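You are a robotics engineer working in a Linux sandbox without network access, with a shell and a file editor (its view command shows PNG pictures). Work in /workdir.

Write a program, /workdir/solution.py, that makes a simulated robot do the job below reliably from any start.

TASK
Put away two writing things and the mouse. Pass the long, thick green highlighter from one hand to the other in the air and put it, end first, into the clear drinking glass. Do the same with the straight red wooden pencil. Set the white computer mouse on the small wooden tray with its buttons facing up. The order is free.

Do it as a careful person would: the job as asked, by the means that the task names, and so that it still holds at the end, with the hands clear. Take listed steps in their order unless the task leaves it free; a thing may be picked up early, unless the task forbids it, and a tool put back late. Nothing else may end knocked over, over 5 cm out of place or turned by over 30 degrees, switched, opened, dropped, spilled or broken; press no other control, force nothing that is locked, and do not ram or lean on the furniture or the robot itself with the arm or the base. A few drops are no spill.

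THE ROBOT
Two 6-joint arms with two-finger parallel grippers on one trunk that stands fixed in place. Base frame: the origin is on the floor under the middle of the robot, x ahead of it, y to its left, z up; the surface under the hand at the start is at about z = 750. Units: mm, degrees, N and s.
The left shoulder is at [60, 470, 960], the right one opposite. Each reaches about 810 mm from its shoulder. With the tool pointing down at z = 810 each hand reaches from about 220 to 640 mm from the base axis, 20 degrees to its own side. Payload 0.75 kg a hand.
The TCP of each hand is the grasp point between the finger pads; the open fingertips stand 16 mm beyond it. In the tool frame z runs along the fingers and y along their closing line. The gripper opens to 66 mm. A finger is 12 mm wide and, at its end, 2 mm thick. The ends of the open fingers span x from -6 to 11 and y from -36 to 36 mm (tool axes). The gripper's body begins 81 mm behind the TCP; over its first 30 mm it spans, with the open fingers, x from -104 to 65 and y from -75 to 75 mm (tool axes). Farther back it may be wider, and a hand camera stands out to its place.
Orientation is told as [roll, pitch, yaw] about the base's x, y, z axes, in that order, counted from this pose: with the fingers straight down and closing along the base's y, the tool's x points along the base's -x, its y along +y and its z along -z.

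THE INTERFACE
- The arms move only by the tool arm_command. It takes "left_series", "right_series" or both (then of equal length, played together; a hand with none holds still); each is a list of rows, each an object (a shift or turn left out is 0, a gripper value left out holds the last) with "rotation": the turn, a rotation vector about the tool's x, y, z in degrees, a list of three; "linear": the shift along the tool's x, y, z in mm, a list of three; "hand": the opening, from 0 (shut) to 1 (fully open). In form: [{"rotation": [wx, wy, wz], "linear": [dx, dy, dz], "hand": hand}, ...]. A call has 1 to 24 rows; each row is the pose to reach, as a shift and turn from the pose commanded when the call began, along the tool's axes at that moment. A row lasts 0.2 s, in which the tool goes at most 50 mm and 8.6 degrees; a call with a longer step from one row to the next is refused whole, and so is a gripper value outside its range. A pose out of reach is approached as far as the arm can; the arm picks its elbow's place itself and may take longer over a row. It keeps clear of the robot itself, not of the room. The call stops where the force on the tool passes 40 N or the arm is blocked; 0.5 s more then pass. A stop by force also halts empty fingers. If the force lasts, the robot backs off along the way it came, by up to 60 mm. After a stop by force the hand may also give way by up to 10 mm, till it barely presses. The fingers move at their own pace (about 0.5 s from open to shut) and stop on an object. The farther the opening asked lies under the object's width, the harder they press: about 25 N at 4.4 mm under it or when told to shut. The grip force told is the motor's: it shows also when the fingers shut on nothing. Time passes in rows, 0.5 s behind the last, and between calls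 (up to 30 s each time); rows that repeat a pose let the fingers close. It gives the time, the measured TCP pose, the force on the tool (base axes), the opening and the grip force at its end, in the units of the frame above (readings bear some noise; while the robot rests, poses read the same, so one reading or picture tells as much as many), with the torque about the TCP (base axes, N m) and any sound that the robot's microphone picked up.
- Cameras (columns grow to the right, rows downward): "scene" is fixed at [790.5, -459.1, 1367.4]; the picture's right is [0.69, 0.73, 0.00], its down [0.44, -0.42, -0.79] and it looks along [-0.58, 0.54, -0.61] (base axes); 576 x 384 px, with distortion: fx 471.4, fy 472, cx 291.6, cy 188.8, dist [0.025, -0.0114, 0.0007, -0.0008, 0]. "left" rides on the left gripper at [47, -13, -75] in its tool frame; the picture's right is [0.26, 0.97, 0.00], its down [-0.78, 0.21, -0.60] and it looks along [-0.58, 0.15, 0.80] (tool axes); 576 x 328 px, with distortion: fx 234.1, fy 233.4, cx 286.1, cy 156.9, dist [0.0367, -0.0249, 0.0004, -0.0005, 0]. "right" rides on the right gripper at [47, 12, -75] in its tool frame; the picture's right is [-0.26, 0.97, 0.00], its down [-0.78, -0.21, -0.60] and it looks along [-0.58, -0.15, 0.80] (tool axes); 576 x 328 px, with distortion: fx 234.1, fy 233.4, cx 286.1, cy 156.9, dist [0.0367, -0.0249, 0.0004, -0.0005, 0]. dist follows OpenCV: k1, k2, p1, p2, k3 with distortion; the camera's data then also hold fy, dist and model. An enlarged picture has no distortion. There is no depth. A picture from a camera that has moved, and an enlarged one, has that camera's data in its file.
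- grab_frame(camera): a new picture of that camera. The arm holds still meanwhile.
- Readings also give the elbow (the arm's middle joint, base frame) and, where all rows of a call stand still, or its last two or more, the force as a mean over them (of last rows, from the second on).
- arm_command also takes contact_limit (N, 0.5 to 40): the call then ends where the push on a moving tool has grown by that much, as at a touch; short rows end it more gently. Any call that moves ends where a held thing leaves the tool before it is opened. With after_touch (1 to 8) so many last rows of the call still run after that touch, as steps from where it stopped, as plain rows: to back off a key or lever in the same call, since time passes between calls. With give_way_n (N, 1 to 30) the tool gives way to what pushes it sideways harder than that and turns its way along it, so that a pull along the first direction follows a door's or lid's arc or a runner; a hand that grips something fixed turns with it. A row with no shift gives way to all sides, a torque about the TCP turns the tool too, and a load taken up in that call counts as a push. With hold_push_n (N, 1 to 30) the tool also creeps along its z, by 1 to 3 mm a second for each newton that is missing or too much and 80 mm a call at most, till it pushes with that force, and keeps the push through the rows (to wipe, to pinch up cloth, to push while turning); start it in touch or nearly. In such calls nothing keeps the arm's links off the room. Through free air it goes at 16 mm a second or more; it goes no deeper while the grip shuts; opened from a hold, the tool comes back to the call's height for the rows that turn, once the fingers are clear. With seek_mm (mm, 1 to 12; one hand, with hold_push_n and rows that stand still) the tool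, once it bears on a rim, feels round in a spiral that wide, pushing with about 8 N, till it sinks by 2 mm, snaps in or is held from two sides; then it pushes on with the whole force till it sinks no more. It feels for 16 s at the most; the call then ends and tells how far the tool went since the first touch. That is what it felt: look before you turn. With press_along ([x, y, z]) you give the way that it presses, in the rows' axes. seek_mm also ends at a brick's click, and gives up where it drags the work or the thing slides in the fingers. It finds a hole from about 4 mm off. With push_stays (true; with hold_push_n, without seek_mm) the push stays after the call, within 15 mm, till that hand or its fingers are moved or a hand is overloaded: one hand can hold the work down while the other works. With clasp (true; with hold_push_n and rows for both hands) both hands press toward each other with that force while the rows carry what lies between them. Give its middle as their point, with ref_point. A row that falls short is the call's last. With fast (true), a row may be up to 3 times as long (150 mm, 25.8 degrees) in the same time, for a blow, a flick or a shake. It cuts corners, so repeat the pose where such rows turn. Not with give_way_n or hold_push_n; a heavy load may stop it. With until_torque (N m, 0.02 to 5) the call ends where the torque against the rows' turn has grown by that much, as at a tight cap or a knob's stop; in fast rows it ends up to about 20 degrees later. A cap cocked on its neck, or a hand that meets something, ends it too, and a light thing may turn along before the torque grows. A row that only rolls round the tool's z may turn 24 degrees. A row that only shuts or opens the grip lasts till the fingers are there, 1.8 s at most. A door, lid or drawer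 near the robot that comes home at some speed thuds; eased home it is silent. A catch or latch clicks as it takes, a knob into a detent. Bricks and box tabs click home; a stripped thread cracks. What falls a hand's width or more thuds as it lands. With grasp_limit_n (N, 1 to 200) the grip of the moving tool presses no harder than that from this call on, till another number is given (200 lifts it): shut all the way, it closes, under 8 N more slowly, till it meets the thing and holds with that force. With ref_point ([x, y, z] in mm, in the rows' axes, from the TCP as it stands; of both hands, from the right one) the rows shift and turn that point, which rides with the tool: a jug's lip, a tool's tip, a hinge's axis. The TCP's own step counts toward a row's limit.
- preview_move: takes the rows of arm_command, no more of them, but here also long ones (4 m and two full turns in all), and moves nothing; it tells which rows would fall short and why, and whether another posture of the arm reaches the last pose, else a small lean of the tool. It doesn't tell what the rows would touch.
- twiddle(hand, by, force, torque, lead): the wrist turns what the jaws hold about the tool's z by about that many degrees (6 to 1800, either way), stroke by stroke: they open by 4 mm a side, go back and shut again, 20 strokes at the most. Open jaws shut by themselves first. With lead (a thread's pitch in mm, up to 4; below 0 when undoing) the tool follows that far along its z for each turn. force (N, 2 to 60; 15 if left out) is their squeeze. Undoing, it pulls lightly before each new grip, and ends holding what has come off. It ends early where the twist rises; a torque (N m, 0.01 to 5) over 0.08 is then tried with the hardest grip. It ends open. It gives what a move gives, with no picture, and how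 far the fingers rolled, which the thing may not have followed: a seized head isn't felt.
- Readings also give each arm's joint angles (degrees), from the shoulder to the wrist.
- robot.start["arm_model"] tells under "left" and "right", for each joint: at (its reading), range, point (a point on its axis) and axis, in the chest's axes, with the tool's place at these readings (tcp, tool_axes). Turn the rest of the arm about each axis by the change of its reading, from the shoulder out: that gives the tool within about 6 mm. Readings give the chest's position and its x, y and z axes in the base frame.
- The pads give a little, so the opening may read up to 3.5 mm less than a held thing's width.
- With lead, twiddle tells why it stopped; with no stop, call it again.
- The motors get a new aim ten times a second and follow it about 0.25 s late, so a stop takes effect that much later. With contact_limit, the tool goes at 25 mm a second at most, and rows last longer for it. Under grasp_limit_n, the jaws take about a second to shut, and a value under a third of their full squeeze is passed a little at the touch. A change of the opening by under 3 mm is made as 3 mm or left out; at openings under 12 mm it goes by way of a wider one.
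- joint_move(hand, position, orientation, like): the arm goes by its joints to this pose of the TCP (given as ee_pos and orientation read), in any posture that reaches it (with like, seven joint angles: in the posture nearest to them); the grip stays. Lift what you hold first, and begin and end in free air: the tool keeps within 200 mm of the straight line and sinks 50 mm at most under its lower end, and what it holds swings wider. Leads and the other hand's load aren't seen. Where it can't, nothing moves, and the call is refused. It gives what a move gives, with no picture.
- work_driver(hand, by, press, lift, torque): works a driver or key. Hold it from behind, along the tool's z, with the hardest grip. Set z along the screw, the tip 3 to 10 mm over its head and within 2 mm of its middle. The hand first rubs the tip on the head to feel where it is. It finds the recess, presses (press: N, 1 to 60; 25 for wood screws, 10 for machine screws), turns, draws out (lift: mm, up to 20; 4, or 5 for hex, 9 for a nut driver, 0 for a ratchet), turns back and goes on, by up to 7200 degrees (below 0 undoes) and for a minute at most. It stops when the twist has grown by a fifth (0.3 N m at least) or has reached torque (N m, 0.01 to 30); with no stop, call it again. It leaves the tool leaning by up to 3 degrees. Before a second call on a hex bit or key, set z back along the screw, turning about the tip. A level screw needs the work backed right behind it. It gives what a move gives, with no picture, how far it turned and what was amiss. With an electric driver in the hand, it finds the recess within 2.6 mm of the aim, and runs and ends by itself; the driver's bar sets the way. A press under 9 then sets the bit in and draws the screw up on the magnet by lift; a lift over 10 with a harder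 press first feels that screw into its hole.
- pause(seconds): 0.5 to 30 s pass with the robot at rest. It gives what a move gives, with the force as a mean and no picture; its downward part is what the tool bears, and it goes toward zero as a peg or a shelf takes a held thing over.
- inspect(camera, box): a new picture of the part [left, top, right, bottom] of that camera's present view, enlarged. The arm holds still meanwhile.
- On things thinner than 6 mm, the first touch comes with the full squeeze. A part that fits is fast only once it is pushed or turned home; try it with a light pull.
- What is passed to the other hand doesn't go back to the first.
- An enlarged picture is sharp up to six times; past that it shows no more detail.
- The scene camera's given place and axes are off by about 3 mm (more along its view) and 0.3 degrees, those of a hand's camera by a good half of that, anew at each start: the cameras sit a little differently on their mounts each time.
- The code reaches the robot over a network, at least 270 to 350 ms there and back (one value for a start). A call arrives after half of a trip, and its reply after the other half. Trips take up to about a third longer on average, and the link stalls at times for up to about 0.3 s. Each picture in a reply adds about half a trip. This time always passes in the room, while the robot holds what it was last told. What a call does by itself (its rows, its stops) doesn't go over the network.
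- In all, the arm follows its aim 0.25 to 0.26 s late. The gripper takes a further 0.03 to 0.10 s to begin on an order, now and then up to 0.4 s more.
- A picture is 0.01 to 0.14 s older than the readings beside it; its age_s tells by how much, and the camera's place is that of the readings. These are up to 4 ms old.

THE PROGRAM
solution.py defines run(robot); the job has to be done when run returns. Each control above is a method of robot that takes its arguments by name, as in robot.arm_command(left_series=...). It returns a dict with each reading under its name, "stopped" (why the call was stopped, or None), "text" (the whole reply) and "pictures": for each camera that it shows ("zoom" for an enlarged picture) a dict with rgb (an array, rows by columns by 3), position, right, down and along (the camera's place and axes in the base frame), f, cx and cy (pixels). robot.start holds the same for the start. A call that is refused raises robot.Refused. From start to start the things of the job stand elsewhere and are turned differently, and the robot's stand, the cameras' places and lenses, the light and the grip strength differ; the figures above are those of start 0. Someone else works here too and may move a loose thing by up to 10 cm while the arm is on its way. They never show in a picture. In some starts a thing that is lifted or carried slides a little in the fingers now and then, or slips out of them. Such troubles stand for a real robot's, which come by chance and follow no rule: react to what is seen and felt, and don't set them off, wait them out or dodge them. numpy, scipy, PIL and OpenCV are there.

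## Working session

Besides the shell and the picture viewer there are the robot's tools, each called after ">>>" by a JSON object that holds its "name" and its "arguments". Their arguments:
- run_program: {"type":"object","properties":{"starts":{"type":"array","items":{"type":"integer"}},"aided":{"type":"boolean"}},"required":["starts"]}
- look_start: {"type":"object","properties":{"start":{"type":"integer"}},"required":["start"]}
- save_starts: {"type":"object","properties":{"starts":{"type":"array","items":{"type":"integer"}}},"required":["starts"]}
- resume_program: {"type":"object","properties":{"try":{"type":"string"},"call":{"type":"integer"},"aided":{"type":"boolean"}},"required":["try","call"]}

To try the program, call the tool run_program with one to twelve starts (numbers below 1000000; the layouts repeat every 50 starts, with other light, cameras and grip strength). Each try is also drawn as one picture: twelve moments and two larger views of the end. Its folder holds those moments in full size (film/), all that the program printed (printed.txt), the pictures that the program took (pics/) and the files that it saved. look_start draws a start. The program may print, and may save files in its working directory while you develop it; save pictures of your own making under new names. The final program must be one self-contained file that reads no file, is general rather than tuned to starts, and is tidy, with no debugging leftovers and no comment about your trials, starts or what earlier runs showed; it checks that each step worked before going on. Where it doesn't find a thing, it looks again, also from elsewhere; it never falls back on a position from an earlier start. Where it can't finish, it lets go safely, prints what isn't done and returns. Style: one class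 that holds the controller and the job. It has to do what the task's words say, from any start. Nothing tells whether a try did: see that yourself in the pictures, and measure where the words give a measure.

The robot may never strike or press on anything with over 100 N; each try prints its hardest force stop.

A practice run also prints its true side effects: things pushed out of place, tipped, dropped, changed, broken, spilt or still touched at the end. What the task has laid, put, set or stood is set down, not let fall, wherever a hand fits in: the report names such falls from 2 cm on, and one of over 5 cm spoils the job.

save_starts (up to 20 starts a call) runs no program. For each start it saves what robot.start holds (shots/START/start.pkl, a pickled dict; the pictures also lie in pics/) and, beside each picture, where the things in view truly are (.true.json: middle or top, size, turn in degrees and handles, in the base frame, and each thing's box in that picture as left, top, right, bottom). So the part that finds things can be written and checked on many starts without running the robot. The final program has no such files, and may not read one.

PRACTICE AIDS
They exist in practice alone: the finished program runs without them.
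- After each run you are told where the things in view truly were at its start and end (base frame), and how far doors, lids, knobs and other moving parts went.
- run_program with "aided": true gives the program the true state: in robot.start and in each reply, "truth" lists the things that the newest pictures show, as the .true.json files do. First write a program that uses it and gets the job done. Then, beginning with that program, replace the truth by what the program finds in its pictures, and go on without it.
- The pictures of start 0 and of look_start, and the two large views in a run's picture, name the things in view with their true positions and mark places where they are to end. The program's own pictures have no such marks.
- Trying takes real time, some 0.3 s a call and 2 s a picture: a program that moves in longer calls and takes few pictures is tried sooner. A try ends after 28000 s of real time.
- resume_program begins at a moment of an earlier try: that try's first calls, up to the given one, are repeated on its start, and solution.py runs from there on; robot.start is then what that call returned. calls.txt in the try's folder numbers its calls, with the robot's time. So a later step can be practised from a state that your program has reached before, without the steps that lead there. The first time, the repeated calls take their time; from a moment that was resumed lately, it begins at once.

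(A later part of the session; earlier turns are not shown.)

```bash
cd /workdir && cat src/d_body.py src/e_moving.py
```

```text
class DeskTidier:
    """Controls both arms and does the job."""

    def __init__(self, robot):
        self.robot = robot
        self.rng = np.random.default_rng(0)
        self.arms = {hand: self.model_arm(hand) for hand in HANDS}
        self.slots, spreads = {}, []
        for key, spread in [("scene", SCENE_ERROR), *((name, LYING) for name in THINGS),
                            *(((hand, part), spread) for hand in HANDS for part, spread in ARM_ERRORS.items())]:
            self.slots[key] = slice(len(spreads), len(spreads) + 6)
            spreads += spread
        self.mean, self.cov = np.zeros(len(spreads)), np.diag(np.square(spreads))
        self.anchors = {}  # the things whose place is known
        self.takers = {}   # the hand that each pen has been passed to
        self.done = set()
        self.losses = dict.fromkeys(THINGS, 0)  # how often each thing was searched for in vain
        self.variety = 0   # a random cost on each option, so that a plan that keeps failing gives way to another
        self.overview = develop(robot.start["pictures"]["scene"])
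        self.edge = front_edge(self.overview)
        self.inland = self.edge + INLAND
        self.parking = {hand: self.plan_parking(hand) for hand in HANDS}
        self.note(robot.start)

    # ------------------------------------------------------------ the robot's body

    def model_arm(self, hand):
        start = self.robot.start
        model = start["arm_model"][hand]
        chest = frame(start["chest position"], np.transpose(start["chest axes"]))
        points = place(chest, model["point"])[JOINTS]
        axes = np.array(model["axis"])[JOINTS] @ chest[:3, :3].T
        axes /= norm(axes, axis=1, keepdims=True)
        links = []
        for near, far, width in ((1, 2, 55), (2, 4, 40)):
            along = points[far] - points[near]
            across = np.cross(axes[1], along) / norm(along)
            box = block((0, 1), (-width, width), (-width, width)) @ np.array([along, across, axes[1]])
            links.append(solid(points[near] + box))
        lens = develop(start["pictures"][hand]).pose
        return Record(
            points=points, axes=axes, links=links, shoulder=points[1],
            zero=np.array(model["at"])[JOINTS], limits=np.array(model["range"])[JOINTS].T,
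            home=chest @ frame(model["tcp"], Rotation.from_matrix(np.transpose(model["tool_axes"])).as_matrix()),
            mount=inv(self.read_pose(start, hand)) @ lens, q=None,
            command=self.read_pose(start, hand), aim=np.array(start[hand + "_joint angles"])[JOINTS],
            sure=False, drive=np.zeros(6))

    @staticmethod
    def read_pose(reply, hand):
        axes = Rotation.from_euler("xyz", reply[hand + "_orientation"], degrees=True).as_matrix()
        return frame(reply[hand + "_ee_pos"], axes @ DOWN)

    def chain(self, hand, q):
        """The tool's pose, each joint's screw (velocity at the origin, spin; per degree) and each link's motion."""
        arm, motion = self.arms[hand], np.eye(4)
        motions = []
        for point, axis, angle in zip(arm.points, arm.axes, q - arm.zero):
            spin = turn(*axis * angle)
            motion = motion @ frame(point - spin @ point, spin)
            motions.append(motion)
        motions = np.array(motions)
        axes = np.einsum("kij,kj->ki", motions[:, :3, :3], arm.axes)
        points = np.einsum("kij,kj->ki", motions[:, :3, :3], arm.points) + motions[:, :3, 3]
        return motion @ arm.home, np.radians(np.c_[np.cross(points, axes), axes].T), motions

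    def invert(self, hand, pose, q):
        """The joint angles near q that give the pose, or None."""
        q = np.array(q, float)
        weight = np.array([1, 1, 1, 200, 200, 200])
        for _ in range(25):
            now, screws, _ = self.chain(hand, q)
            error = np.r_[pose[:3, 3] - now[:3, 3], Rotation.from_matrix(pose[:3, :3] @ now[:3, :3].T).as_rotvec()]
            error *= weight
            if norm(error) < 0.03:
                return q
            slope = np.vstack([screws[:3] + np.cross(screws[3:].T, now[:3, 3]).T, screws[3:]]) * weight[:, None]
            step = np.linalg.solve(slope.T @ slope + 0.003 * np.eye(6), slope.T @ error)
            q += step / max(1, np.abs(step).max() / 30)
            q[2] = max(q[2], self.arms[hand].limits[0, 2])
        return None

    def note(self, reply):
        """Takes in the readings of a reply."""
        self.reading = reply
        for hand in HANDS:
            self.note_pose(hand, self.read_pose(reply, hand), np.array(reply[hand + "_joint angles"])[JOINTS])
        return reply

    def note_pose(self, hand, pose, rough):
        """Sharpens the joint angles by the pose. What is known of the arm's play fades as it moves."""
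        arm = self.arms[hand]
        q = self.invert(hand, pose, rough)
        q = rough if q is None or np.abs(q - rough).max() > 3 else q
        if arm.q is not None:
            self.fade((hand, "play"), np.exp(-norm(q - arm.q) / 30), ARM_ERRORS["play"])
        arm.q = q

    def width(self, hand):
        return self.reading[hand + "_grip_width"]

    def solids(self, hand, q, width):
        """The fingers and the other convex parts of an arm, each with its pose."""
        tool, _, motions = self.chain(hand, q + self.mean[self.slots[hand, "joints"]])
        tool = tool @ nudge(self.mean[self.slots[hand, "play"]])
        return ([(tool @ frame((0, side * width / 2, 0)), body) for side, body in FINGERS.items()]
                + [(tool, body) for body in PALM] + list(zip(motions[1:3], self.arms[hand].links)))

    # ------------------------------------------------------------ the belief

    def remember(self):
        return self.mean.copy(), self.cov.copy(), self.anchors.copy()

    def restore(self, belief):
        self.mean, self.cov, self.anchors = (part.copy() for part in belief)

    def fade(self, key, share, spread):
        """Keeps a share of what is known about one part of the state; the rest returns to the given spread."""
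        slot = self.slots[key]
        self.mean[slot] *= share
        self.cov[slot] *= share
        self.cov[:, slot] *= share
        self.cov[slot, slot] += (1 - share ** 2) * np.diag(np.square(spread))

    def loosen(self, name, spread):
        self.cov[self.slots[name], self.slots[name]] += np.diag(np.square(spread))

    def lay(self, name, pose, spread=LYING):
        """From now on the thing is believed to rest at about this pose."""
        self.anchors[name] = Record(hand=None, pivot=pose, rest=np.eye(4))
        self.fade(name, 0, spread)

    def resting(self, name, pose):
        """The pose and the spread for a thing that has come down about here: on the table, or partly on another."""
        pose = lying(name, pose)
        plan = place(pose, THINGS[name].cloud)[:, :2]
        for each in self.anchors if name in HOMES else ():
            under = self.cloud(each)
            if each != name and under[:, 2].max() < TABLE + 35 and cdist(plan, under[:, :2]).min() < 7:
                return raised(pose, 8), np.multiply(PROPPED, [1, 1, 1, 0.01 if name in PENS else 1, 1, 1])
        return pose, LYING

    def attach(self, name, in_tool, spread, hand):
        """From now on the thing is believed to ride with the hand; it may turn about the pads."""
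        self.anchors[name] = Record(hand=hand, pivot=frame(PAD), rest=frame(-PAD) @ in_tool)
        self.fade(name, 0, spread)

    def bend(self, pose, slopes, key, state):
        """Applies one part of the state to a frame, and notes how the frame moves with it."""
        slot, bent = self.slots[key], pose @ nudge(state[self.slots[key]])
        spins = np.radians(pose[:3, :3])
        slopes[:, slot] = np.block([[pose[:3, :3], np.cross(bent[:3, 3], spins.T).T], [np.zeros((3, 3)), spins]])
        return bent, slopes

    def locate(self, name, state):
        """The true pose of a hand or a thing, and its screw for each entry of the state."""
        slopes = np.zeros((6, len(self.mean)))
        if name in HANDS:
            slot = self.slots[name, "joints"]
            tool, slopes[:, slot], _ = self.chain(name, self.arms[name].q + state[slot])
            return self.bend(tool, slopes, (name, "play"), state)
        anchor = self.anchors[name]
        parent, slopes = self.locate(anchor.hand, state) if anchor.hand else (np.eye(4), slopes)
        pose, slopes = self.bend(parent @ anchor.pivot, slopes, name, state)
        return pose @ anchor.rest, slopes

    def locate_camera(self, view, state):
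        if view.camera == "scene":
            return self.bend(view.pose, np.zeros((6, len(self.mean))), "scene", state)
        tool, slopes = self.locate(view.camera, state)
        return self.bend(tool @ self.arms[view.camera].mount, slopes, (view.camera, "lens"), state)

    def pose(self, name):
        return self.locate(name, self.mean)[0]

    def spot(self, name):
        return self.pose(name)[:3, 3]

    def cloud(self, name):
        return place(self.pose(name), THINGS[name].cloud)

    def holder(self, name):
        return self.anchors[name].hand if name in self.anchors else None

    def load(self, hand):
        return next((name for name in self.anchors if self.holder(name) == hand), None)

    def free_hands(self):
        return [hand for hand in HANDS if not self.load(hand)]

    def in_tool(self, name):
        return inv(self.pose(self.holder(name))) @ self.pose(name)

    def hidden(self, camera, eye, name, points, screens=OPAQUE):
        """Which of the thing's points, in the base frame, the robot or one of these things hides from a camera."""
        bodies = []
        for hand in HANDS:
            parts = self.solids(hand, self.arms[hand].q, self.width(hand))
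            bodies += parts[:2] if hand == camera else parts
        bodies += [(self.pose(each), OPAQUE[each]) for each in screens if each != name and each in self.anchors]
        return screened(bodies, eye, points)

    def edges_in_view(self, view, names, state):
        """The visible edges of the named things or hands, and how they shift in the picture with the state."""
        camera, camera_slopes = self.locate_camera(view, state)
        found = []
        for index, name in enumerate(names):
            pose, slopes = self.locate(name, state)
            edges = finger_edges(self.width(name)) if name in HANDS else THINGS[name].edges
            for edge in edges:
                points, normals = trace(view, inv(camera) @ pose, edge)
                points = place(pose, points)
                if len(points) and name not in HANDS:
                    shows = ~self.hidden(view.camera, camera[:3, 3], name, points)
                    points, normals = points[shows], normals[shows]
                if len(points) < 3:
                    continue
                seen = place(inv(camera), points)
                sideways = normals * view.focal / seen[:, 2:]
                pull = np.c_[sideways, -(sideways * seen[:, :2]).sum(1) / seen[:, 2]] @ camera[:3, :3].T
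                scale = view.focal[0] / seen[:, 2].mean()
                swell = np.zeros((len(points), len(names)))
                swell[:, index] = (0.4 + 0.2 * scale) * (edge.kind != "line")
                found.append(Record(
                    name=name, edge=edge, where=pixels(view, seen), normals=normals, scale=scale, swell=swell,
                    slopes=np.c_[pull, np.cross(points, pull)] @ (slopes - camera_slopes)))
        return found

    def match(self, view, names):
        """Fits the belief to a picture without adopting the result. Tells how well each thing is borne out."""
        root, size = np.linalg.cholesky(self.cov), len(self.mean)
        state, reach = np.zeros(size + len(names)), None  # whitened; the tail swells each thing's outline
        for stage in range(5):
            edges = self.edges_in_view(view, names, self.mean + root @ state[:size])
            if not edges:
                return Record(support={}, score=0, surprise=0, edges=[])
            slopes = np.vstack([np.c_[e.slopes @ root, e.swell] for e in edges])
            least = 3 + max(e.scale for e in edges)
            reach = int(np.clip(2.5 * norm(slopes, axis=1).max() if stage == 0 else reach / 2.5, least, 70))
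            blur = np.clip(reach / 14, 0.8, 3)
            evidence = np.vstack([
                edge_evidence(view, e.edge, e.where + (e.swell @ state[size:])[:, None] * e.normals,
                              e.normals, reach, blur, e.scale) for e in edges])
            counts = np.concatenate([[len(e.where)] * len(e.where) for e in edges])
            noise = np.concatenate([[0.5 + 0.25 * e.scale] * len(e.where) for e in edges])
            step = np.zeros_like(state)
            if stage < 3:
                step = best_shift(slopes, 4 / np.sqrt(counts), evidence, state, reach, self.rng)
            offsets = np.linspace(-reach, reach, evidence.shape[1])
            for _ in range(4):
                window = np.exp(-0.5 * ((offsets - (slopes @ step)[:, None]) / (blur + noise[:, None])) ** 2)
                votes = (evidence / (1 - evidence)) ** 3 * window
                measured = votes @ offsets / (votes.sum(1) + 1e-9)
                quality = (evidence * window).max(1) * np.exp(-0.1 * ((measured - slopes @ step) / noise) ** 2)
                weights = quality ** 2 / noise ** 2 / np.maximum(1, counts / 12)
                precision = np.eye(len(state)) + slopes.T @ (slopes * weights[:, None])
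                step = np.linalg.solve(precision, slopes.T @ (weights * measured) - state)
            state = state + step
        for edge, good in zip(edges, np.split(quality, np.cumsum([len(e.where) for e in edges]))):
            edge.quality = good
        support = {}
        for name in {e.name for e in edges}:
            own = [e.quality for e in edges if e.name == name]
            if sum(map(len, own)) >= 15:
                support[name] = np.average([np.mean(q > 0.3) for q in own], weights=[len(q) ** 0.5 for q in own])
        cov = root @ inv(precision)[:size, :size] @ root.T
        return Record(mean=self.mean + root @ state[:size], cov=(cov + cov.T) / 2, support=support, edges=edges,
                      surprise=state[:size] @ state[:size], score=quality @ (4 / np.sqrt(counts)) - 0.5 * state @ state)

    def absorb(self, view, names, searches=1):
        """Refines the belief by those of the named things that the picture bears out, and returns them."""
        names = list(names)
        while names:
            fit = max((self.match(view, names) for _ in range(searches)), key=lambda fit: fit.score)
            names = [name for name in names if name in fit.support]
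            weakest = min(names, key=fit.support.get, default=None)
            if names and fit.support[weakest] >= GOOD_SUPPORT and fit.surprise < MOST_SURPRISE:
                self.mean, self.cov = fit.mean, fit.cov
                return names
            names = [name for name in names if name != weakest]
< truncated lines 281-306 >
..."""
        if q is None:
            return np.inf
        excess = [(50 - q[2]) / 15, (44 - q[2]) / 4, (40 - q[4]) / 12,
                  3 * (q[1] - 63), (abs(q[5]) - 130) / 15, (abs(q[3]) - 70) / 25]
        return np.clip(excess, 0, None).sum()

    def obstacles(self, hand, but=(), other_q=None):
        """Points of all that this hand has to keep clear of."""
        things = [self.cloud(name) for name in self.anchors if name not in but and self.holder(name) != hand]
        if other(hand) not in but:
            q = self.arms[other(hand)].q if other_q is None else other_q
            things += [place(pose, body.cloud) for pose, body in self.solids(other(hand), q, self.width(other(hand)))]
        return np.vstack([TRUNK, CLUTTER + (self.edge, 0, 0), *things])

    def clearance(self, hand, q, obstacles, width=None):
        """The gap between the arm with its load and the obstacles, and their height over the table."""
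        parts = self.solids(hand, q, self.width(hand) if width is None else width)
        gap = min(outside(body, place(inv(pose), obstacles)).min() for pose, body in parts)
        points = [place(pose, body.corners) for pose, body in parts]
        if self.load(hand):
            points.append(place(parts[2][0] @ self.in_tool(self.load(hand)), THINGS[self.load(hand)].cloud))
            gap = min(gap, cdist(points[-1], obstacles).min())
        return np.array([gap, np.vstack(points)[:, 2].min() - TABLE])

    def cost(self, hand, pose, obstacles, width=None, least_gap=8):
        """How awkward and how tight a pose is; infinite where it can't be taken."""
        q = self.posture(hand, pose)
        if q is None:
            return np.inf
        gap, height = self.clearance(hand, q, obstacles, width)
        return self.strain(q) + max(0, least_gap + 15 - gap) / 5 if gap > least_gap and height > -4 else np.inf

    def cheapest(self, options, further_cost):
        """Of (cost, option) pairs, the option with the lowest total cost, or None; and that cost."""
        best, lowest = None, np.inf
        options = [(cost + self.variety * self.rng.random(), option) for cost, option in options]
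        for cost, option in sorted(options, key=lambda pair: pair[0]):
            if cost >= lowest:
                break
            total = cost + further_cost(option)
            if total < lowest:
                best, lowest = option, total
        return best, lowest

    def plan_parking(self, hand):
        """Where a free hand waits: ahead of its shoulder, or aside if it would hide the table from the scene camera."""
        shoulder, eye = self.arms[hand].shoulder, self.overview.pose[:3, 3]
        table = block(self.inland + np.arange(-120, 151, 30), range(-330, 331, 30), [TABLE])
        options = []
        for outward, reach in ((0, 240), (-25, 190), (50, 220)):
            pose = frame(shoulder, turn(0, 0, outward * np.sign(shoulder[1]))) @ frame((reach, 0, 120), DOWN)
            covered = screened(self.solids(hand, self.posture(hand, pose), FULL_OPENING), eye, table).mean()
            options.append((covered + 0.05 * bool(outward), pose))
        return min(options, key=lambda pair: pair[0])[1]

    def straight(self, hand, start, end, pace):
        """Postures along the tool's straight line, gathering and losing speed gently; None if it can't be kept."""
        first, last = self.chain(hand, start)[0], self.chain(hand, end)[0]
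        steps = 1 + int(max(norm(last[:3, 3] - first[:3, 3]) / pace, norm(end - start) / 6))
        path = []
        for share in (1 - np.cos(np.linspace(0, np.pi, steps + 1)[1:])) / 2:
            blend = start + share * (end - start)
            pose = frame(first[:3, 3] + share * (last[:3, 3] - first[:3, 3]), self.chain(hand, blend)[0][:3, :3])
            q = self.invert(hand, pose, blend)
            if q is None or q[4] < min(12, start[4] - 2) or np.abs(q - blend).max() > 45:
                return None
            if (q != q.clip(*self.arms[hand].limits)).any():
                return None
            path.append(q)
        return path

    def low_detours(self, hand, start, end):
        """Lists of postures that keep a load level and low along a lane of the table, the shortest way first."""
        first, last = (self.chain(hand, q)[0] for q in (start, end))
        ways = []
        for lane, shares, twist in itertools.product(self.edge + np.linspace(31, 260, 10),
                                                     itertools.combinations(np.linspace(0, 1, 6), 2), (0, -75, 75)):
            spots = [(lane, *raised(first + share * (last - first), 10)[1:3, 3]) for share in shares]
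            length = norm(np.diff([first[:3, 3], *spots, last[:3, 3]], axis=0), axis=1).sum()
            ways.append((length + abs(twist), shares, spots, twist))
        for _, shares, spots, twist in sorted(ways):
            vias = []
            for share, spot in zip(shares, spots):
                q = start + share * (end - start)
                axes = self.chain(hand, q)[0][:3, :3]
                level = turn(*np.degrees(np.cross(axes @ first[2, :3], (0, 0, 1))))
                vias.append(self.invert(hand, frame(spot, turn(0, 0, twist) @ level @ axes), q))
            if all(via is not None and via[2] > 27 for via in vias):
                yield vias

    def detours(self, hand, start, end):
        """Lists of postures to pass on the way: none, then round by the side, then over the top, ever wider."""
        yield []
        if self.load(hand) == "mouse":
            yield from self.low_detours(hand, start, end)
        for angle in (6, 12, 20, 30):
            start_up, middle_up, end_up = (q + [0, -angle, 0, 0, min(angle, 118 - q[4]), 0]
                                           for q in (start, (start + end) / 2, end))
            yield from ([middle_up], [end_up], [start_up], [start_up, end_up])
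        for wide in range(0, 120, 2):
            shifts = map(frame, self.rng.uniform((-wide, -wide, 40), (wide, wide, 160), (2, 3)))
            vias = [self.invert(hand, shift @ self.chain(hand, q)[0], q) for shift, q in zip(shifts, (start, end))]
            yield [via for via in vias if via is not None]

    # ------------------------------------------------------------ moving

    def lag(self, hand, q, drive):
        """How far each joint's aim has to lead it against friction; drive is -1 to 1, the way it is to go."""
        tool, screws, _ = self.chain(hand, q)
        lever = np.degrees(screws[2, 1] + np.cross(screws[3:, 1], place(tool, (0, 0, -120)))[2])
        ahead = np.array([0.2, -0.15, 0.2, 0.3, 0.37, 0.27])
        back = np.array([-0.23, 0.0054 * lever, -1.05, -0.22, -0.37, -0.33])
        return (ahead + back) / 2 + drive * (ahead - back) / 2

    def went_through(self, hand, reply):
        """Takes in the reply to a move. After a stop, the poses last commanded are only roughly known."""
        self.note(reply)
        if not reply["stopped"] and "out of reach" not in reply["text"]:
            return True
        for each in HANDS if reply["stopped"] else [hand]:
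            arm = self.arms[each]
            arm.command, arm.aim, arm.sure = self.read_pose(reply, each), arm.q, False
        return False

    def send(self, hand, aims):
        """Commands the tool through these poses."""
        arm = self.arms[hand]
        poses = [arm.command]
        for aim in aims:
            start, step = poses[-1], between(poses[-1], aim)
            pieces = 1 + int(max(norm(step[:3]) / 45, norm(step[3:]) / 6.8))
            poses += [start @ nudge(step * (k + 1) / pieces) for k in range(pieces)]
        for first in range(1, len(poses), 20):
            steps = [between(arm.command, pose) for pose in poses[first:first + 20]]
            reply = self.robot.arm_command(**{hand + "_series": [
                {"linear": step[:3].tolist(), "rotation": step[3:].tolist()} for step in steps]})
            arm.command = poses[first:first + 20][-1]
            arrived = self.went_through(hand, reply) and norm(reply[hand + "_ee_pos"] - arm.command[:3, 3]) < 60
            arm.sure &= arrived
            self.check_grips()
            if not arrived:
                raise RuntimeError(f"the {hand} arm fell short of its aim: {reply['stopped'] or 'out of reach'}")

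    def steer(self, hand, path, leads):
        """Moves the joints along a path with their aims ahead by these leads. Their slack is first taken up gently."""
        arm = self.arms[hand]
        slack = arm.q + leads[0] - arm.aim
        aims = [arm.aim + share * slack for share in (0.55, 0.82, 0.95) if np.abs(slack).max() > 0.5]
        aims += list(np.add(path, leads))
        arm.aim = aims[-1]
        self.send(hand, [self.chain(hand, q)[0] for q in aims + aims[-1:]])

    def follow(self, hand, path):
        """Moves the joints along a path, making up for their friction."""
        arm, leads = self.arms[hand], []
        for index, q in enumerate(path):
            change = path[min(index + 1, len(path) - 1)] - (path[index - 1] if index else arm.q)
            arm.drive = np.where(np.abs(change) > 0.1, np.sign(change), arm.drive)
            leads.append(self.lag(hand, q, arm.drive))
        self.steer(hand, path, leads)

    def settle(self, hand, pose, tolerance):
        """Corrects what friction has left over. A joint that turns back stays short at first, so as not to hunt."""
        arm, trim = self.arms[hand], np.zeros(6)
        for _ in range(6):
            goal, miss = self.posture(hand, pose, arm.q), between(self.pose(hand), pose)
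            if goal is None or (norm(miss[:3]) < tolerance and norm(miss[3:]) < 0.8 * tolerance):
                return
            error = goal - arm.q
            drive = np.where(np.abs(error) > [0.05, 0.07, 0.08, 0.12, 0.12, 0.25], np.sign(error), 0)
            short = drive * [0.03, 0.2, 0.3, 0.05, 0.18, 0.05]
            trim = np.where(drive == arm.drive, trim + error.clip(-0.6, 0.6), -short) * np.abs(drive)
            arm.drive = drive
            self.steer(hand, [goal], [self.lag(hand, goal, drive) + trim])

    def relax(self, hand):
        """Lets the arm rest where it is, so that it no longer presses on what it touches."""
        self.arms[hand].drive = np.zeros(6)
        self.follow(hand, [self.arms[hand].q])

    def slide(self, hand, pose, tolerance=None, pace=8):
        """A short, slow, straight move near things."""
        arm = self.arms[hand]
        goal = self.posture(hand, pose, arm.q)
        path = None if goal is None or np.abs(goal - arm.q).max() > 60 else self.straight(hand, arm.q, goal, pace)
        if path is None:
            raise RuntimeError(f"the {hand} hand can't get there in a straight line")
        self.follow(hand, path)
        if tolerance:
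            self.settle(hand, pose, tolerance)

    def jump(self, hand, q):
        """A move by the joints in free air, after which the commanded pose is known."""
        arm = self.arms[hand]
        aim = q + self.lag(hand, q, 0)
        pose = self.chain(hand, aim)[0]
        angles = Rotation.from_matrix(pose[:3, :3] @ DOWN).as_euler("xyz", degrees=True)
        reply = self.robot.joint_move(hand=hand, position=pose[:3, 3].tolist(), orientation=angles.tolist(),
                                      like=np.insert(q, 2, 0).tolist())
        arm.command, arm.aim, arm.sure, arm.drive = pose, aim, True, np.zeros(6)
        self.went_through(hand, reply)

    def travel(self, hand, pose, but=()):
        """Goes to a pose by a way that keeps clear of the things, the table and the other arm."""
        arm, goal = self.arms[hand], self.posture(hand, pose)
        if goal is None:
            raise RuntimeError(f"the {hand} hand can't reach the place")
        if not arm.sure:
            self.jump(hand, arm.q)
        obstacles = self.obstacles(hand, but)
        ends = [(self.chain(hand, q)[0][:3, 3], self.clearance(hand, q, obstacles)) for q in (arm.q, goal)]

        def clear(q):
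            """Only near an end of the way that is tight itself may the way be tight."""
            spot = self.chain(hand, q)[0][:3, 3]
            needed = np.min([(20, 60), *(room + (norm(spot - end) / 15, 0) for end, room in ends)], 0) - 3
            return (self.clearance(hand, q, obstacles) > needed).all()

        for vias in self.detours(hand, arm.q, goal):
            stops = [arm.q, *vias, goal]
            legs = [self.straight(hand, a, b, 18 if self.load(hand) else 26) for a, b in zip(stops, stops[1:])]
            if all(legs) and all(map(clear, sum(legs, []))):
                return self.follow(hand, sum(legs, []))
        raise RuntimeError(f"the {hand} hand has no clear way")

    def grip(self, hand, width):
        """Opens or shuts the fingers, once more if a stop has halted them."""
        rows = [{"hand": float(np.clip(width / FULL_OPENING, 0, 1))}] * 3
        if not any(self.went_through(hand, self.robot.arm_command(**{hand + "_series": rows})) for _ in range(2)):
            raise RuntimeError(f"the {hand} fingers were stopped")

    def open_wide(self, hand):
        if self.width(hand) < FULL_OPENING - 1.5:
            self.grip(hand, FULL_OPENING)

    def check_grips(self):
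        """Raises if a thing has slipped out. It is then first looked for on the table under its last place."""
        for hand in HANDS:
            name = self.load(hand)
            if name and self.width(hand) < 0.35 * THINGS[name].girth:
                self.lay(name, *self.resting(name, self.pose(name)))
                raise RuntimeError(f"the {name} has left the {hand} hand")

    def parked(self, hand):
        return norm(self.spot(hand) - self.parking[hand][:3, 3]) < 40

    def park(self, hand):
        if not self.parked(hand):
            self.travel(hand, self.parking[hand])

    def make_room(self, hand, spot):
        """Takes a hand out of the way of a place. With a load it stays over the table, and as low as it is."""
        if not self.load(hand):
            return self.park(hand)
        pose, obstacles = self.pose(hand), self.obstacles(hand)
        places = [np.array([self.inland + x, y, pose[2, 3]]) for x in (-50, 10) for y in range(-300, 301, 50)]
        options = [(max(0, 220 - norm((each - spot)[:2])) / 20 + norm(each - pose[:3, 3]) / 300,
                    frame(each, pose[:3, :3])) for each in places]
        aside, _ = self.cheapest(options, lambda aside: self.cost(hand, aside, obstacles))
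        if aside is not None:
            self.travel(hand, aside)

    def withdraw(self, hand, height):
        """Raises the hand straight up, as far of this height as the arm can."""
        arm = self.arms[hand]
        self.follow(hand, self.straight(hand, arm.q, self.lifted(hand, height), 10) or [arm.q])

    def lifted(self, hand, height):
        arm = self.arms[hand]
        q = self.posture(hand, raised(self.pose(hand), height), arm.q)
        return arm.q + np.array([0, -1, 0, 0, 1, 0]) * height / 9 if q is None else q
```

```bash
cd /workdir && cat src/g_job.py
```

```text
    def agreement(self, name, views):
        """Fits a thing to each picture in turn. Adds up by how much they bear it out or fall short of that."""
        total = 0
        for view in views:
            fit = self.match(view, [name])
            margin = fit.support.get(name, GOOD_SUPPORT) - GOOD_SUPPORT
            if margin > 0:
                self.mean, self.cov = fit.mean, fit.cov
            total += margin
        return total

    def check_swing(self, name, views):
        """Raises if the pictures agree on a held thing at another angle or the other way round, and notes that."""
        if all(self.match(view, [name]).support.get(name, 1) >= GOOD_SUPPORT for view in views):
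            return
        hand, in_tool, before = self.holder(name), self.in_tool(name), self.remember()
        best, highest = None, max(0.1, self.agreement(name, views) + 0.25)
        swung = [frame(PAD, turn(0, angle, 0)) @ frame(-PAD) @ in_tool for angle in range(-90, 91, 15)]
        for guess in (*swung, in_tool @ frame(axes=turn(0, 0, 180))):
            self.restore(before)
            self.attach(name, guess, 2.5 * SLID, hand)
            agreement = self.agreement(name, views)
            if agreement > highest:
                best, highest = self.remember(), agreement
        self.restore(best or before)
        if best:
            raise RuntimeError(f"the {name} lies otherwise in the fingers than was thought")

    def verify(self, names, cameras):
        """Measures the named things anew, allowing for a nudge or a slide. Raises if one of them isn't seen."""
        missing = list(names)
        for leeway in (1, 3):
            for name in missing:
                self.loosen(name, leeway * np.array(SLID if self.holder(name) else NUDGED))
            views = [self.view_of(camera, names[0]) for camera in cameras]
            if self.holder(names[0]):
                self.check_swing(names[0], views)
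            seen = [name for view in views for name in self.absorb(view, self.anchors)]
            missing = [name for name in missing if name not in seen]
            if not missing:
                return
            self.note(self.robot.pause(seconds=0.5))
            self.check_grips()
        raise RuntimeError(f"the {missing[0]} is not where it was expected")

    # ------------------------------------------------------------ picking up and setting down

    @staticmethod
    def grasps(name):
        """Tool poses in the frame of a lying thing, each with a cost for its tilt and its place."""
        thing = THINGS[name]
        rolls = (0, -5, 5, -11, 11) if name in PENS else (0,)
        corners = block((-6, 6), (-thing.opening / 2 - 2, thing.opening / 2 + 2), [0])
        for (rank, (back, up)), flip, pitch, roll in itertools.product(
                enumerate(thing.grips), (0, 180), (0, -10, 10, -21, 21, -32, 32), rolls):
            axes = turn(0, 0, flip) @ turn(roll, 0, 0) @ turn(0, pitch, 0) @ DOWN
            x = back if flip and name in PENS else -back
            tips = np.array([x, 0, 0]) + axes[:, 2] * ((corners @ axes[2]).max() + up - thing.lift) / axes[2, 2]
            yield 3 * rank + abs(pitch) / 16 + abs(roll) / 4, frame(tips - axes @ (PAD[0], 0, FINGERTIP), axes)

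    def on_tray(self, name):
        return "tray" in self.anchors and (np.abs(between(self.pose("tray"), self.pose(name))[:2]) < TRAY_HALF).all()

    def plan_grasp(self, name, hands, onward_cost):
        """The best hand and grasp for a lying thing, counting what is to be done with it afterwards."""
        touchable = [name, "tray"] if self.on_tray(name) else [name]
        obstacles = {hand: self.obstacles(hand, [*touchable, other(hand)]) for hand in hands}

        def cost(option):
            hand, grasp = option
            total = sum(self.cost(hand, raised(self.pose(name) @ grasp, height), obstacles[hand],
                                  THINGS[name].opening, least_gap=3) for height in (0, HOVER)) / 2
            return total + onward_cost(hand, inv(grasp)) if total < np.inf else total

        best, _ = self.cheapest([(tilt, (hand, grasp)) for hand in hands for tilt, grasp in self.grasps(name)], cost)
        if best is None:
            raise RuntimeError(f"the {name} can't be grasped where it lies")
        return best

    def take(self, name, hand):
        """Shuts the fingers on the thing, which lines it up between them, and checks that they hold it."""
        self.relax(hand)
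        self.grip(hand, 0)
        if not -5.5 < self.width(hand) - THINGS[name].girth < 3 or self.reading[hand + "_grip_force"] < 8:
            raise RuntimeError(f"the {hand} hand missed the {name}")
        in_tool = inv(self.pose(hand)) @ self.pose(name)
        along, across = in_tool[:3, 0] * (1, 0, 1), np.array([0, np.copysign(1, in_tool[1, 1]), 0])
        along /= norm(along)
        lined_up = frame(in_tool[:3, 3] * (1, 0, 1), np.c_[along, across, np.cross(along, across)])
        self.attach(name, lined_up, GRIPPED, hand)

    def pick(self, name, hand, grasp):
        self.park(other(hand))
        hover = raised(self.pose(name) @ grasp, HOVER)
        if self.cost(hand, hover, self.obstacles(hand), FULL_OPENING, least_gap=12) < np.inf:
            self.open_wide(hand)
        else:
            self.grip(hand, THINGS[name].opening)
        self.travel(hand, hover)
        self.verify([name], [hand])
        self.grip(hand, THINGS[name].opening)
        for height, tolerance in ((22, 1.5), (5, 1.2)):
            self.slide(hand, raised(self.pose(name) @ grasp, height), tolerance)
            self.verify([name], [hand])
        self.slide(hand, raised(self.pose(name) @ grasp, -TOUCH))
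        self.take(name, hand)
        self.withdraw(hand, CARRY)
        self.verify([name], [hand])
        self.found_in_scene("glass")  # it is tall enough to stand in the way, and may have been moved meanwhile

    def release(self, name, spread):
        """Opens the fingers a little; the thing stays about where it is."""
        hand, pose = self.holder(name), self.pose(name)
        self.lay(name, pose, spread)
        self.grip(hand, THINGS[name].loose)

    @staticmethod
    def landing(in_tool, rest):
        """The tool's pose that sets a thing down at this pose, or as near it as the fingertips allow."""
        tool = rest @ inv(in_tool)
        return raised(tool, max(0, TABLE - place(tool, FINGER)[:, 2].min()))

    def rest_cost(self, hand, in_tool, rest, obstacles, least_gap=8):
        landing = self.landing(in_tool, rest)
        return sum(self.cost(hand, raised(landing, up), obstacles, least_gap=least_gap) for up in (0, CARRY)) / 2

    def set_aside(self, name):
        """Sets a held thing down on a free part of the table that both hands reach."""
        hand, in_tool, thing = self.holder(name), self.in_tool(name), THINGS[name]
        self.park(other(hand))
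        obstacles = self.obstacles(hand)
        leans = [(0, 0), (0, 180), (12, 180), (24, 180)] if name in PENS else [(0, 0)]
        end = self.far_end(name) if name in PENS else np.eye(4)
        options = []
        for x, y, yaw, (pitch, roll) in itertools.product(
                self.inland + np.array([-75, -40, -5, 30]), range(-300, 301, 30), range(0, 360, 30), leans):
            rest = frame(axes=turn(0, 0, yaw) @ turn(0, pitch, 0) @ turn(roll, 0, 0)) @ inv(end)
            rest[:3, 3] = x, y, TABLE + thing.lift + rest[2, 3]
            far = max(norm(rest[:2, 3] - arm.shoulder[:2]) for arm in self.arms.values())
            options.append((max(0, far - 560) / 15 + pitch / 4 + norm(rest[:3, 3] - self.spot(name)) / 200, rest))
        rest, _ = self.cheapest(options, lambda rest: self.rest_cost(hand, in_tool, rest, obstacles))
        if rest is None:
            raise RuntimeError(f"there is no free place for the {name}")
        self.travel(hand, raised(self.landing(in_tool, rest), CARRY))
        self.slide(hand, raised(self.landing(in_tool, rest), -1), pace=5)
        self.relax(hand)
        self.release(name, LYING)
        self.withdraw(hand, 70)
        self.lay(name, lying(name, rest))

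    # ------------------------------------------------------------ the mouse

    def seats(self):
        return [self.pose("tray") @ frame((0, 0, TRAY_SEAT), turn(0, 0, flip)) for flip in (0, 180)]

    def seat_costs(self, hand, in_tool):
        obstacles = self.obstacles(hand, ["mouse", "tray", other(hand)])
        return [self.rest_cost(hand, in_tool, seat, obstacles, least_gap=3) for seat in self.seats()]

    def mouse_cost(self, hand, in_tool):
        return min(*self.seat_costs(hand, in_tool), RELAY_COST)

    def put_mouse(self):
        """Sets the mouse on the tray; or on the table between the hands, where the same hand can't reach both."""
        self.find("tray")
        if not self.holder("mouse"):
            self.find("mouse")
            self.pick("mouse", *self.plan_grasp("mouse", HANDS, self.mouse_cost))
        hand = self.holder("mouse")
        costs = self.seat_costs(hand, self.in_tool("mouse"))
        if min(costs) == np.inf:
            return self.set_aside("mouse")
        aim = lambda height: raised(self.landing(self.in_tool("mouse"), self.seats()[np.argmin(costs)]), height)
        self.travel(hand, aim(CARRY - TRAY_SEAT))
        self.verify(["mouse", "tray"], [hand, "scene"])
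        self.slide(hand, aim(10), 1.5)
        self.verify(["mouse", "tray"], [hand, "scene"])
        self.slide(hand, aim(0), pace=4)
        self.release("mouse", SEATED)
        self.withdraw(hand, 70)
        self.check_home("mouse", hand)

    # ------------------------------------------------------------ the pens

    def far_end(self, name, in_tool=None):
        """A frame at the end of a held pen that is far from the fingers, in the pen's own; x leads out of the pen."""
        in_tool = self.in_tool(name) if in_tool is None else in_tool
        out = np.sign(in_tool[:3, 0] @ (in_tool[:3, 3] - PAD)) * np.array([1, 0, 0])
        up = np.cross(out, in_tool[1, :3])
        up /= norm(up)
        return frame(out * THINGS[name].length / 2, np.c_[out, np.cross(up, out), up])

    def plan_meeting(self, name):
        """Where the giving hand holds the pen out, and the taking hand's pose in the pen's frame."""
        giver, end, in_tool = self.holder(name), self.far_end(name), self.in_tool(name)
        taker, side = other(giver), np.sign(self.arms[giver].shoulder[1])
        around = self.obstacles(giver, [taker])
        below = np.vstack([self.cloud(each)[:, :2] for each in self.anchors if each not in PENS])
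        options = []
        for x, y, height, yaw, roll, twist in itertools.product(
                (-90, -50, -10, 30, 75), (-90, -40, 10, 60, 110), (125, 165, 210),
                (-90, -70, -110, -50, -130), (-45, -20, 0, 20, 45), (-90, 90)):
            axes = turn(0, 0, yaw * side) @ turn(roll, 0, 0)
            pen = frame((self.inland + x, y * side, TABLE + height), axes) @ inv(end)
            clasp = end @ frame((-THINGS[name].stub, 0, 0), turn(twist, 0, 0) @ turn(0, -135, 0)) @ frame(-PAD)
            if (pen @ clasp)[2, 2] < 0.1:
                free = cdist(place(pen, THINGS[name].cloud[::9])[:, :2], below).min()
                risk = abs(x + 10) / 60 + abs(y + 40) / 100 + height / 60 + max(0, 45 - free) / 15
                options.append((risk, (pen, clasp)))

        def cost(option):
            pen, clasp = option
            q = self.posture(giver, pen @ inv(in_tool))
            if q is None or self.posture(taker, pen @ clasp) is None:
                return np.inf
            obstacles = self.obstacles(taker, [name], q)
            return (self.cost(giver, pen @ inv(in_tool), around, least_gap=15)
                    + max(self.cost(taker, pen @ clasp @ frame((0, 0, -back)), obstacles, FULL_OPENING, least_gap=10)
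                          for back in (0, BACK_OFF)))

        return self.cheapest(options, cost)[0]

    def hand_over(self, name):
        giver = self.holder(name)
        taker = other(giver)
        self.park(taker)
        plan = self.plan_meeting(name)
        if plan is None:
            self.set_aside(name)
            raise RuntimeError(f"the {name} can't be passed the way it is held")
        meeting, clasp = plan
        aim = lambda back: self.pose(name) @ clasp @ frame((0, 0, -back))
        self.open_wide(taker)
        self.travel(giver, meeting @ inv(self.in_tool(name)))
        self.verify([name], [giver, "scene"])
        self.travel(taker, aim(BACK_OFF))
        for back in (22, 0, 0):
            self.verify([name], [taker, giver])
            self.slide(taker, aim(back), 1.5)
        self.take(name, taker)
        self.takers[name] = taker
        self.grip(giver, 45)
        self.slide(giver, self.pose(giver) @ frame((0, 0, -BACK_OFF)))
        self.verify([name], [giver, taker])
        self.park(giver)

    def ways_in(self, name):
        """Frames for a pen's lower end, from the foot of the glass, with costs for little room and little lean."""
        radius, glass = THINGS[name].girth / 2, self.spot("glass")
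        others = [self.cloud(pen) - glass for pen in PENS if pen in self.done and pen in self.anchors]
        for azimuth, aside, half in itertools.product(range(0, 360, 30), (0, -14, 14, -19, 19), (14, 7)):
            lean = np.degrees(np.arctan2(2 * half, GLASS_TOP - GLASS_FLOOR))
            way = frame(axes=turn(0, 0, azimuth)) @ frame((-half, aside, GLASS_FLOOR + 2), turn(0, 90 + lean, 0))
            shaft = place(way, block(np.linspace(-THINGS[name].length, 0, 40), [0], [0]))
            walls = min(FLOOR_BORE + 3, TOP_BORE - 2) - np.hypot(half, aside)
            gap = min([walls] + [cdist(shaft, cloud).min() for cloud in others]) - radius
            if gap > 0:
                for spin in range(0, 360, 30):
                    yield max(0, 11 - gap) / 2 + (20 - lean) / 8, way @ frame(axes=turn(spin, 0, 0))

    def plan_insertion(self, name, hand, in_tool):
        """The best frame for the pen's lower end, from the foot of the glass, or None; and its cost."""
        obstacles = self.obstacles(hand, [name, other(hand)])
        glass, from_end = frame(self.spot("glass")), inv(in_tool @ self.far_end(name, in_tool))

        def cost(way):
            over, inside = (glass @ way @ frame((-back, 0, 0)) @ from_end for back in (OVER_RIM, 0))
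            if self.posture(hand, inside @ frame((0, 0, -BACK_OFF))) is None:
                return np.inf
            return sum(self.cost(hand, pose, obstacles, THINGS[name].loose, least_gap=2) for pose in (over, inside)) / 2

        return self.cheapest(self.ways_in(name), cost)

    def insert(self, name):
        hand, end = self.holder(name), self.far_end(name)
        way, _ = self.plan_insertion(name, hand, self.in_tool(name))
        if way is None:
            self.set_aside(name)
            raise RuntimeError(f"the {name} can't be put into the glass the way it is held")
        aim = lambda back: frame(self.spot("glass")) @ way @ frame((-back, 0, 0)) @ inv(self.in_tool(name) @ end)
        self.park(other(hand))
        self.travel(hand, aim(OVER_RIM))
        points = [place(aim(back) @ self.in_tool(name), THINGS[name].cloud) for back in (0, OVER_RIM)]
        points.append(place(self.pose("glass"), GLASS_RIM))
        self.watch(other(hand), self.spot("glass") + (0, 0, 65), name, np.vstack(points))
        for back, tolerance in ((OVER_RIM - 20, 2.5), (12, 2.5), (0, None)):
            self.verify([name, "glass"], [other(hand), "scene", hand])
            self.slide(hand, aim(back), tolerance)
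        self.release(name, LEANING)
        self.slide(hand, self.pose(hand) @ frame((0, 0, -BACK_OFF)))
        self.check_home(name, other(hand))

    def pen_cost(self, name, hand, in_tool):
        """How hard it will be to get a pen into the glass after this hand has picked it up like this."""
        end = in_tool @ self.far_end(name, in_tool)
        if name not in self.takers:
            stretch = norm(self.arms[other(hand)].shoulder - self.spot("glass")) - 650
            leans_over_end = end[2, 0] < -0.25
            return max(0, stretch) / 8 + RELAY_COST * leans_over_end
        if norm(end[:3, 3] - PAD) < GLASS_TOP + 5:
            return RELAY_COST
        return min(self.plan_insertion(name, hand, in_tool)[1], RELAY_COST)

    def put_pen(self, name):
        """Picks a pen up, passes it to the other hand unless that has had it already, and puts it into the glass."""
        self.find("glass")
        if not self.holder(name):
            self.find(name)
            hands = [self.takers[name]] if name in self.takers else HANDS
            self.pick(name, *self.plan_grasp(name, hands, partial(self.pen_cost, name)))
        if name not in self.takers:
            self.hand_over(name)
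        self.insert(name)

    # ------------------------------------------------------------ checking and recovering

    def home_poses(self, name):
        """The poses in which a thing may rest where it is to end."""
        if name == "mouse":
            return self.seats()
        radius = THINGS[name].girth / 2
        lean = np.degrees(np.arctan2(FLOOR_BORE + TOP_BORE - 2 * radius - 4, GLASS_TOP - GLASS_FLOOR))
        foot = frame((radius + 2 - FLOOR_BORE, 0, GLASS_FLOOR + radius / 2), turn(0, lean - 90, 0))
        middle = foot @ frame((THINGS[name].length / 2, 0, 0))
        return [frame(self.spot("glass"), turn(0, 0, azimuth)) @ middle @ frame(axes=turn(0, 0, flip))
                for azimuth in range(0, 360, 30) for flip in (0, 180)]

    def is_home(self, name):
        pose = inv(self.pose(HOMES[name])) @ self.pose(name)
        if name == "mouse":
            return norm(pose[:2, 3]) < 7.5 and abs(pose[0, 0]) > 0.985 and pose[2, 2] > 0.98
        rise = np.sign(pose[2, 0]) * pose[:3, 0] * THINGS[name].length / 2
        low, high = pose[:3, 3] - rise, pose[:3, 3] + rise
        if not low[2] < 35 < GLASS_TOP < high[2]:
            return False
        mouth = low + (high - low) * (GLASS_TOP - low[2]) / (high[2] - low[2])
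        return max(norm(low[:2]), norm(mouth[:2])) < TOP_BORE + 4

    def seen_home(self, name, view):
        self.anchors.pop(name, None)
        self.loosen(HOMES[name], NUDGED)
        self.absorb(view, self.anchors)
        spread = SEATED if name == "mouse" else LEANING
        return self.adopt(view, name, self.home_poses(name), spread, least_sight=0.4) and self.is_home(name)

    def check_home(self, name, camera):
        """Counts a thing as done only if a picture shows it resting in its place. Looks from several sides."""
        home = HOMES[name]
        self.done.discard(name)

        def views():
            yield self.view_of(camera, home)
            for each in HANDS:
                self.park(each)
            yield self.view_of("scene", home)
            for hand in sorted(self.free_hands(), key=lambda hand: norm(self.arms[hand].shoulder - self.spot(home))):
                self.open_wide(hand)
                for aside in (0, 35, -35):
                    yield self.survey(hand, self.spot(home) + (0, 0, 40), aside, 60)
                self.park(hand)

        if home not in self.anchors or not any(self.seen_home(name, view) for view in views()):
            self.anchors.pop(name, None)
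            raise RuntimeError(f"the {name} is not seen at the {home}")
        self.done.add(name)

    def back_away(self, hand):
        """Takes a hand without a load away from the things; it first lets go of whatever it has shut on."""
        if self.reading[hand + "_grip_force"] > 3:
            self.grip(hand, self.width(hand) + 12)
        if not self.parked(hand) and not self.attempt(self.slide, hand, self.pose(hand) @ frame((0, 0, -BACK_OFF))):
            self.withdraw(hand, BACK_OFF)

    def recover(self, name):
        """Clears the free hands away. A thing that was lost near its place may have come to rest in it."""
        free = self.free_hands()
        for step, hand in itertools.product((self.back_away, self.park), free):
            self.attempt(step, hand)
        if {name, HOMES[name]} <= set(self.anchors) and len(free) == 2 and (name == "mouse" or name in self.takers):
            if norm((self.spot(name) - self.spot(HOMES[name]))[:2]) < (90 if name in PENS else 40):
                self.attempt(self.check_home, name, "scene")

    def attempt(self, step, *arguments):
        """Runs a step, and tells whether it went through."""
        try:
            step(*arguments)
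            return True
        except (RuntimeError, self.robot.Refused) as trouble:
            print(trouble)
            return False

    def put_away(self, name):
        """Tries till the thing is in its place. If it won't go there, it is set down on the table."""
        for tried in range(ATTEMPTS):
            if name in self.done:
                return
            self.variety = 4 * (tried > 1)
            if not (self.attempt(self.put_mouse) if name == "mouse" else self.attempt(self.put_pen, name)):
                self.recover(name)
        for _ in range(ATTEMPTS):
            if self.holder(name) and not self.attempt(self.set_aside, name):
                self.recover(name)

    def work(self):
        """Puts the things away, looks them over, and makes up for what is amiss."""
        self.attempt(self.prepare)
        for _ in range(2):
            for name in HOMES:
                if not any(map(self.load, HANDS)):
                    self.put_away(name)
            for hand in HANDS:
                if not self.attempt(self.park, hand) and not self.load(hand):
                    self.attempt(self.back_away, hand)
            for name in sorted(self.done):
                self.attempt(self.check_home, name, "scene")
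            if len(self.done) == len(HOMES):
                return print("All three things are put away.")
        print("Not done: " + ", ".join(name for name in HOMES if name not in self.done))


def run(robot):
    DeskTidier(robot).work()
```

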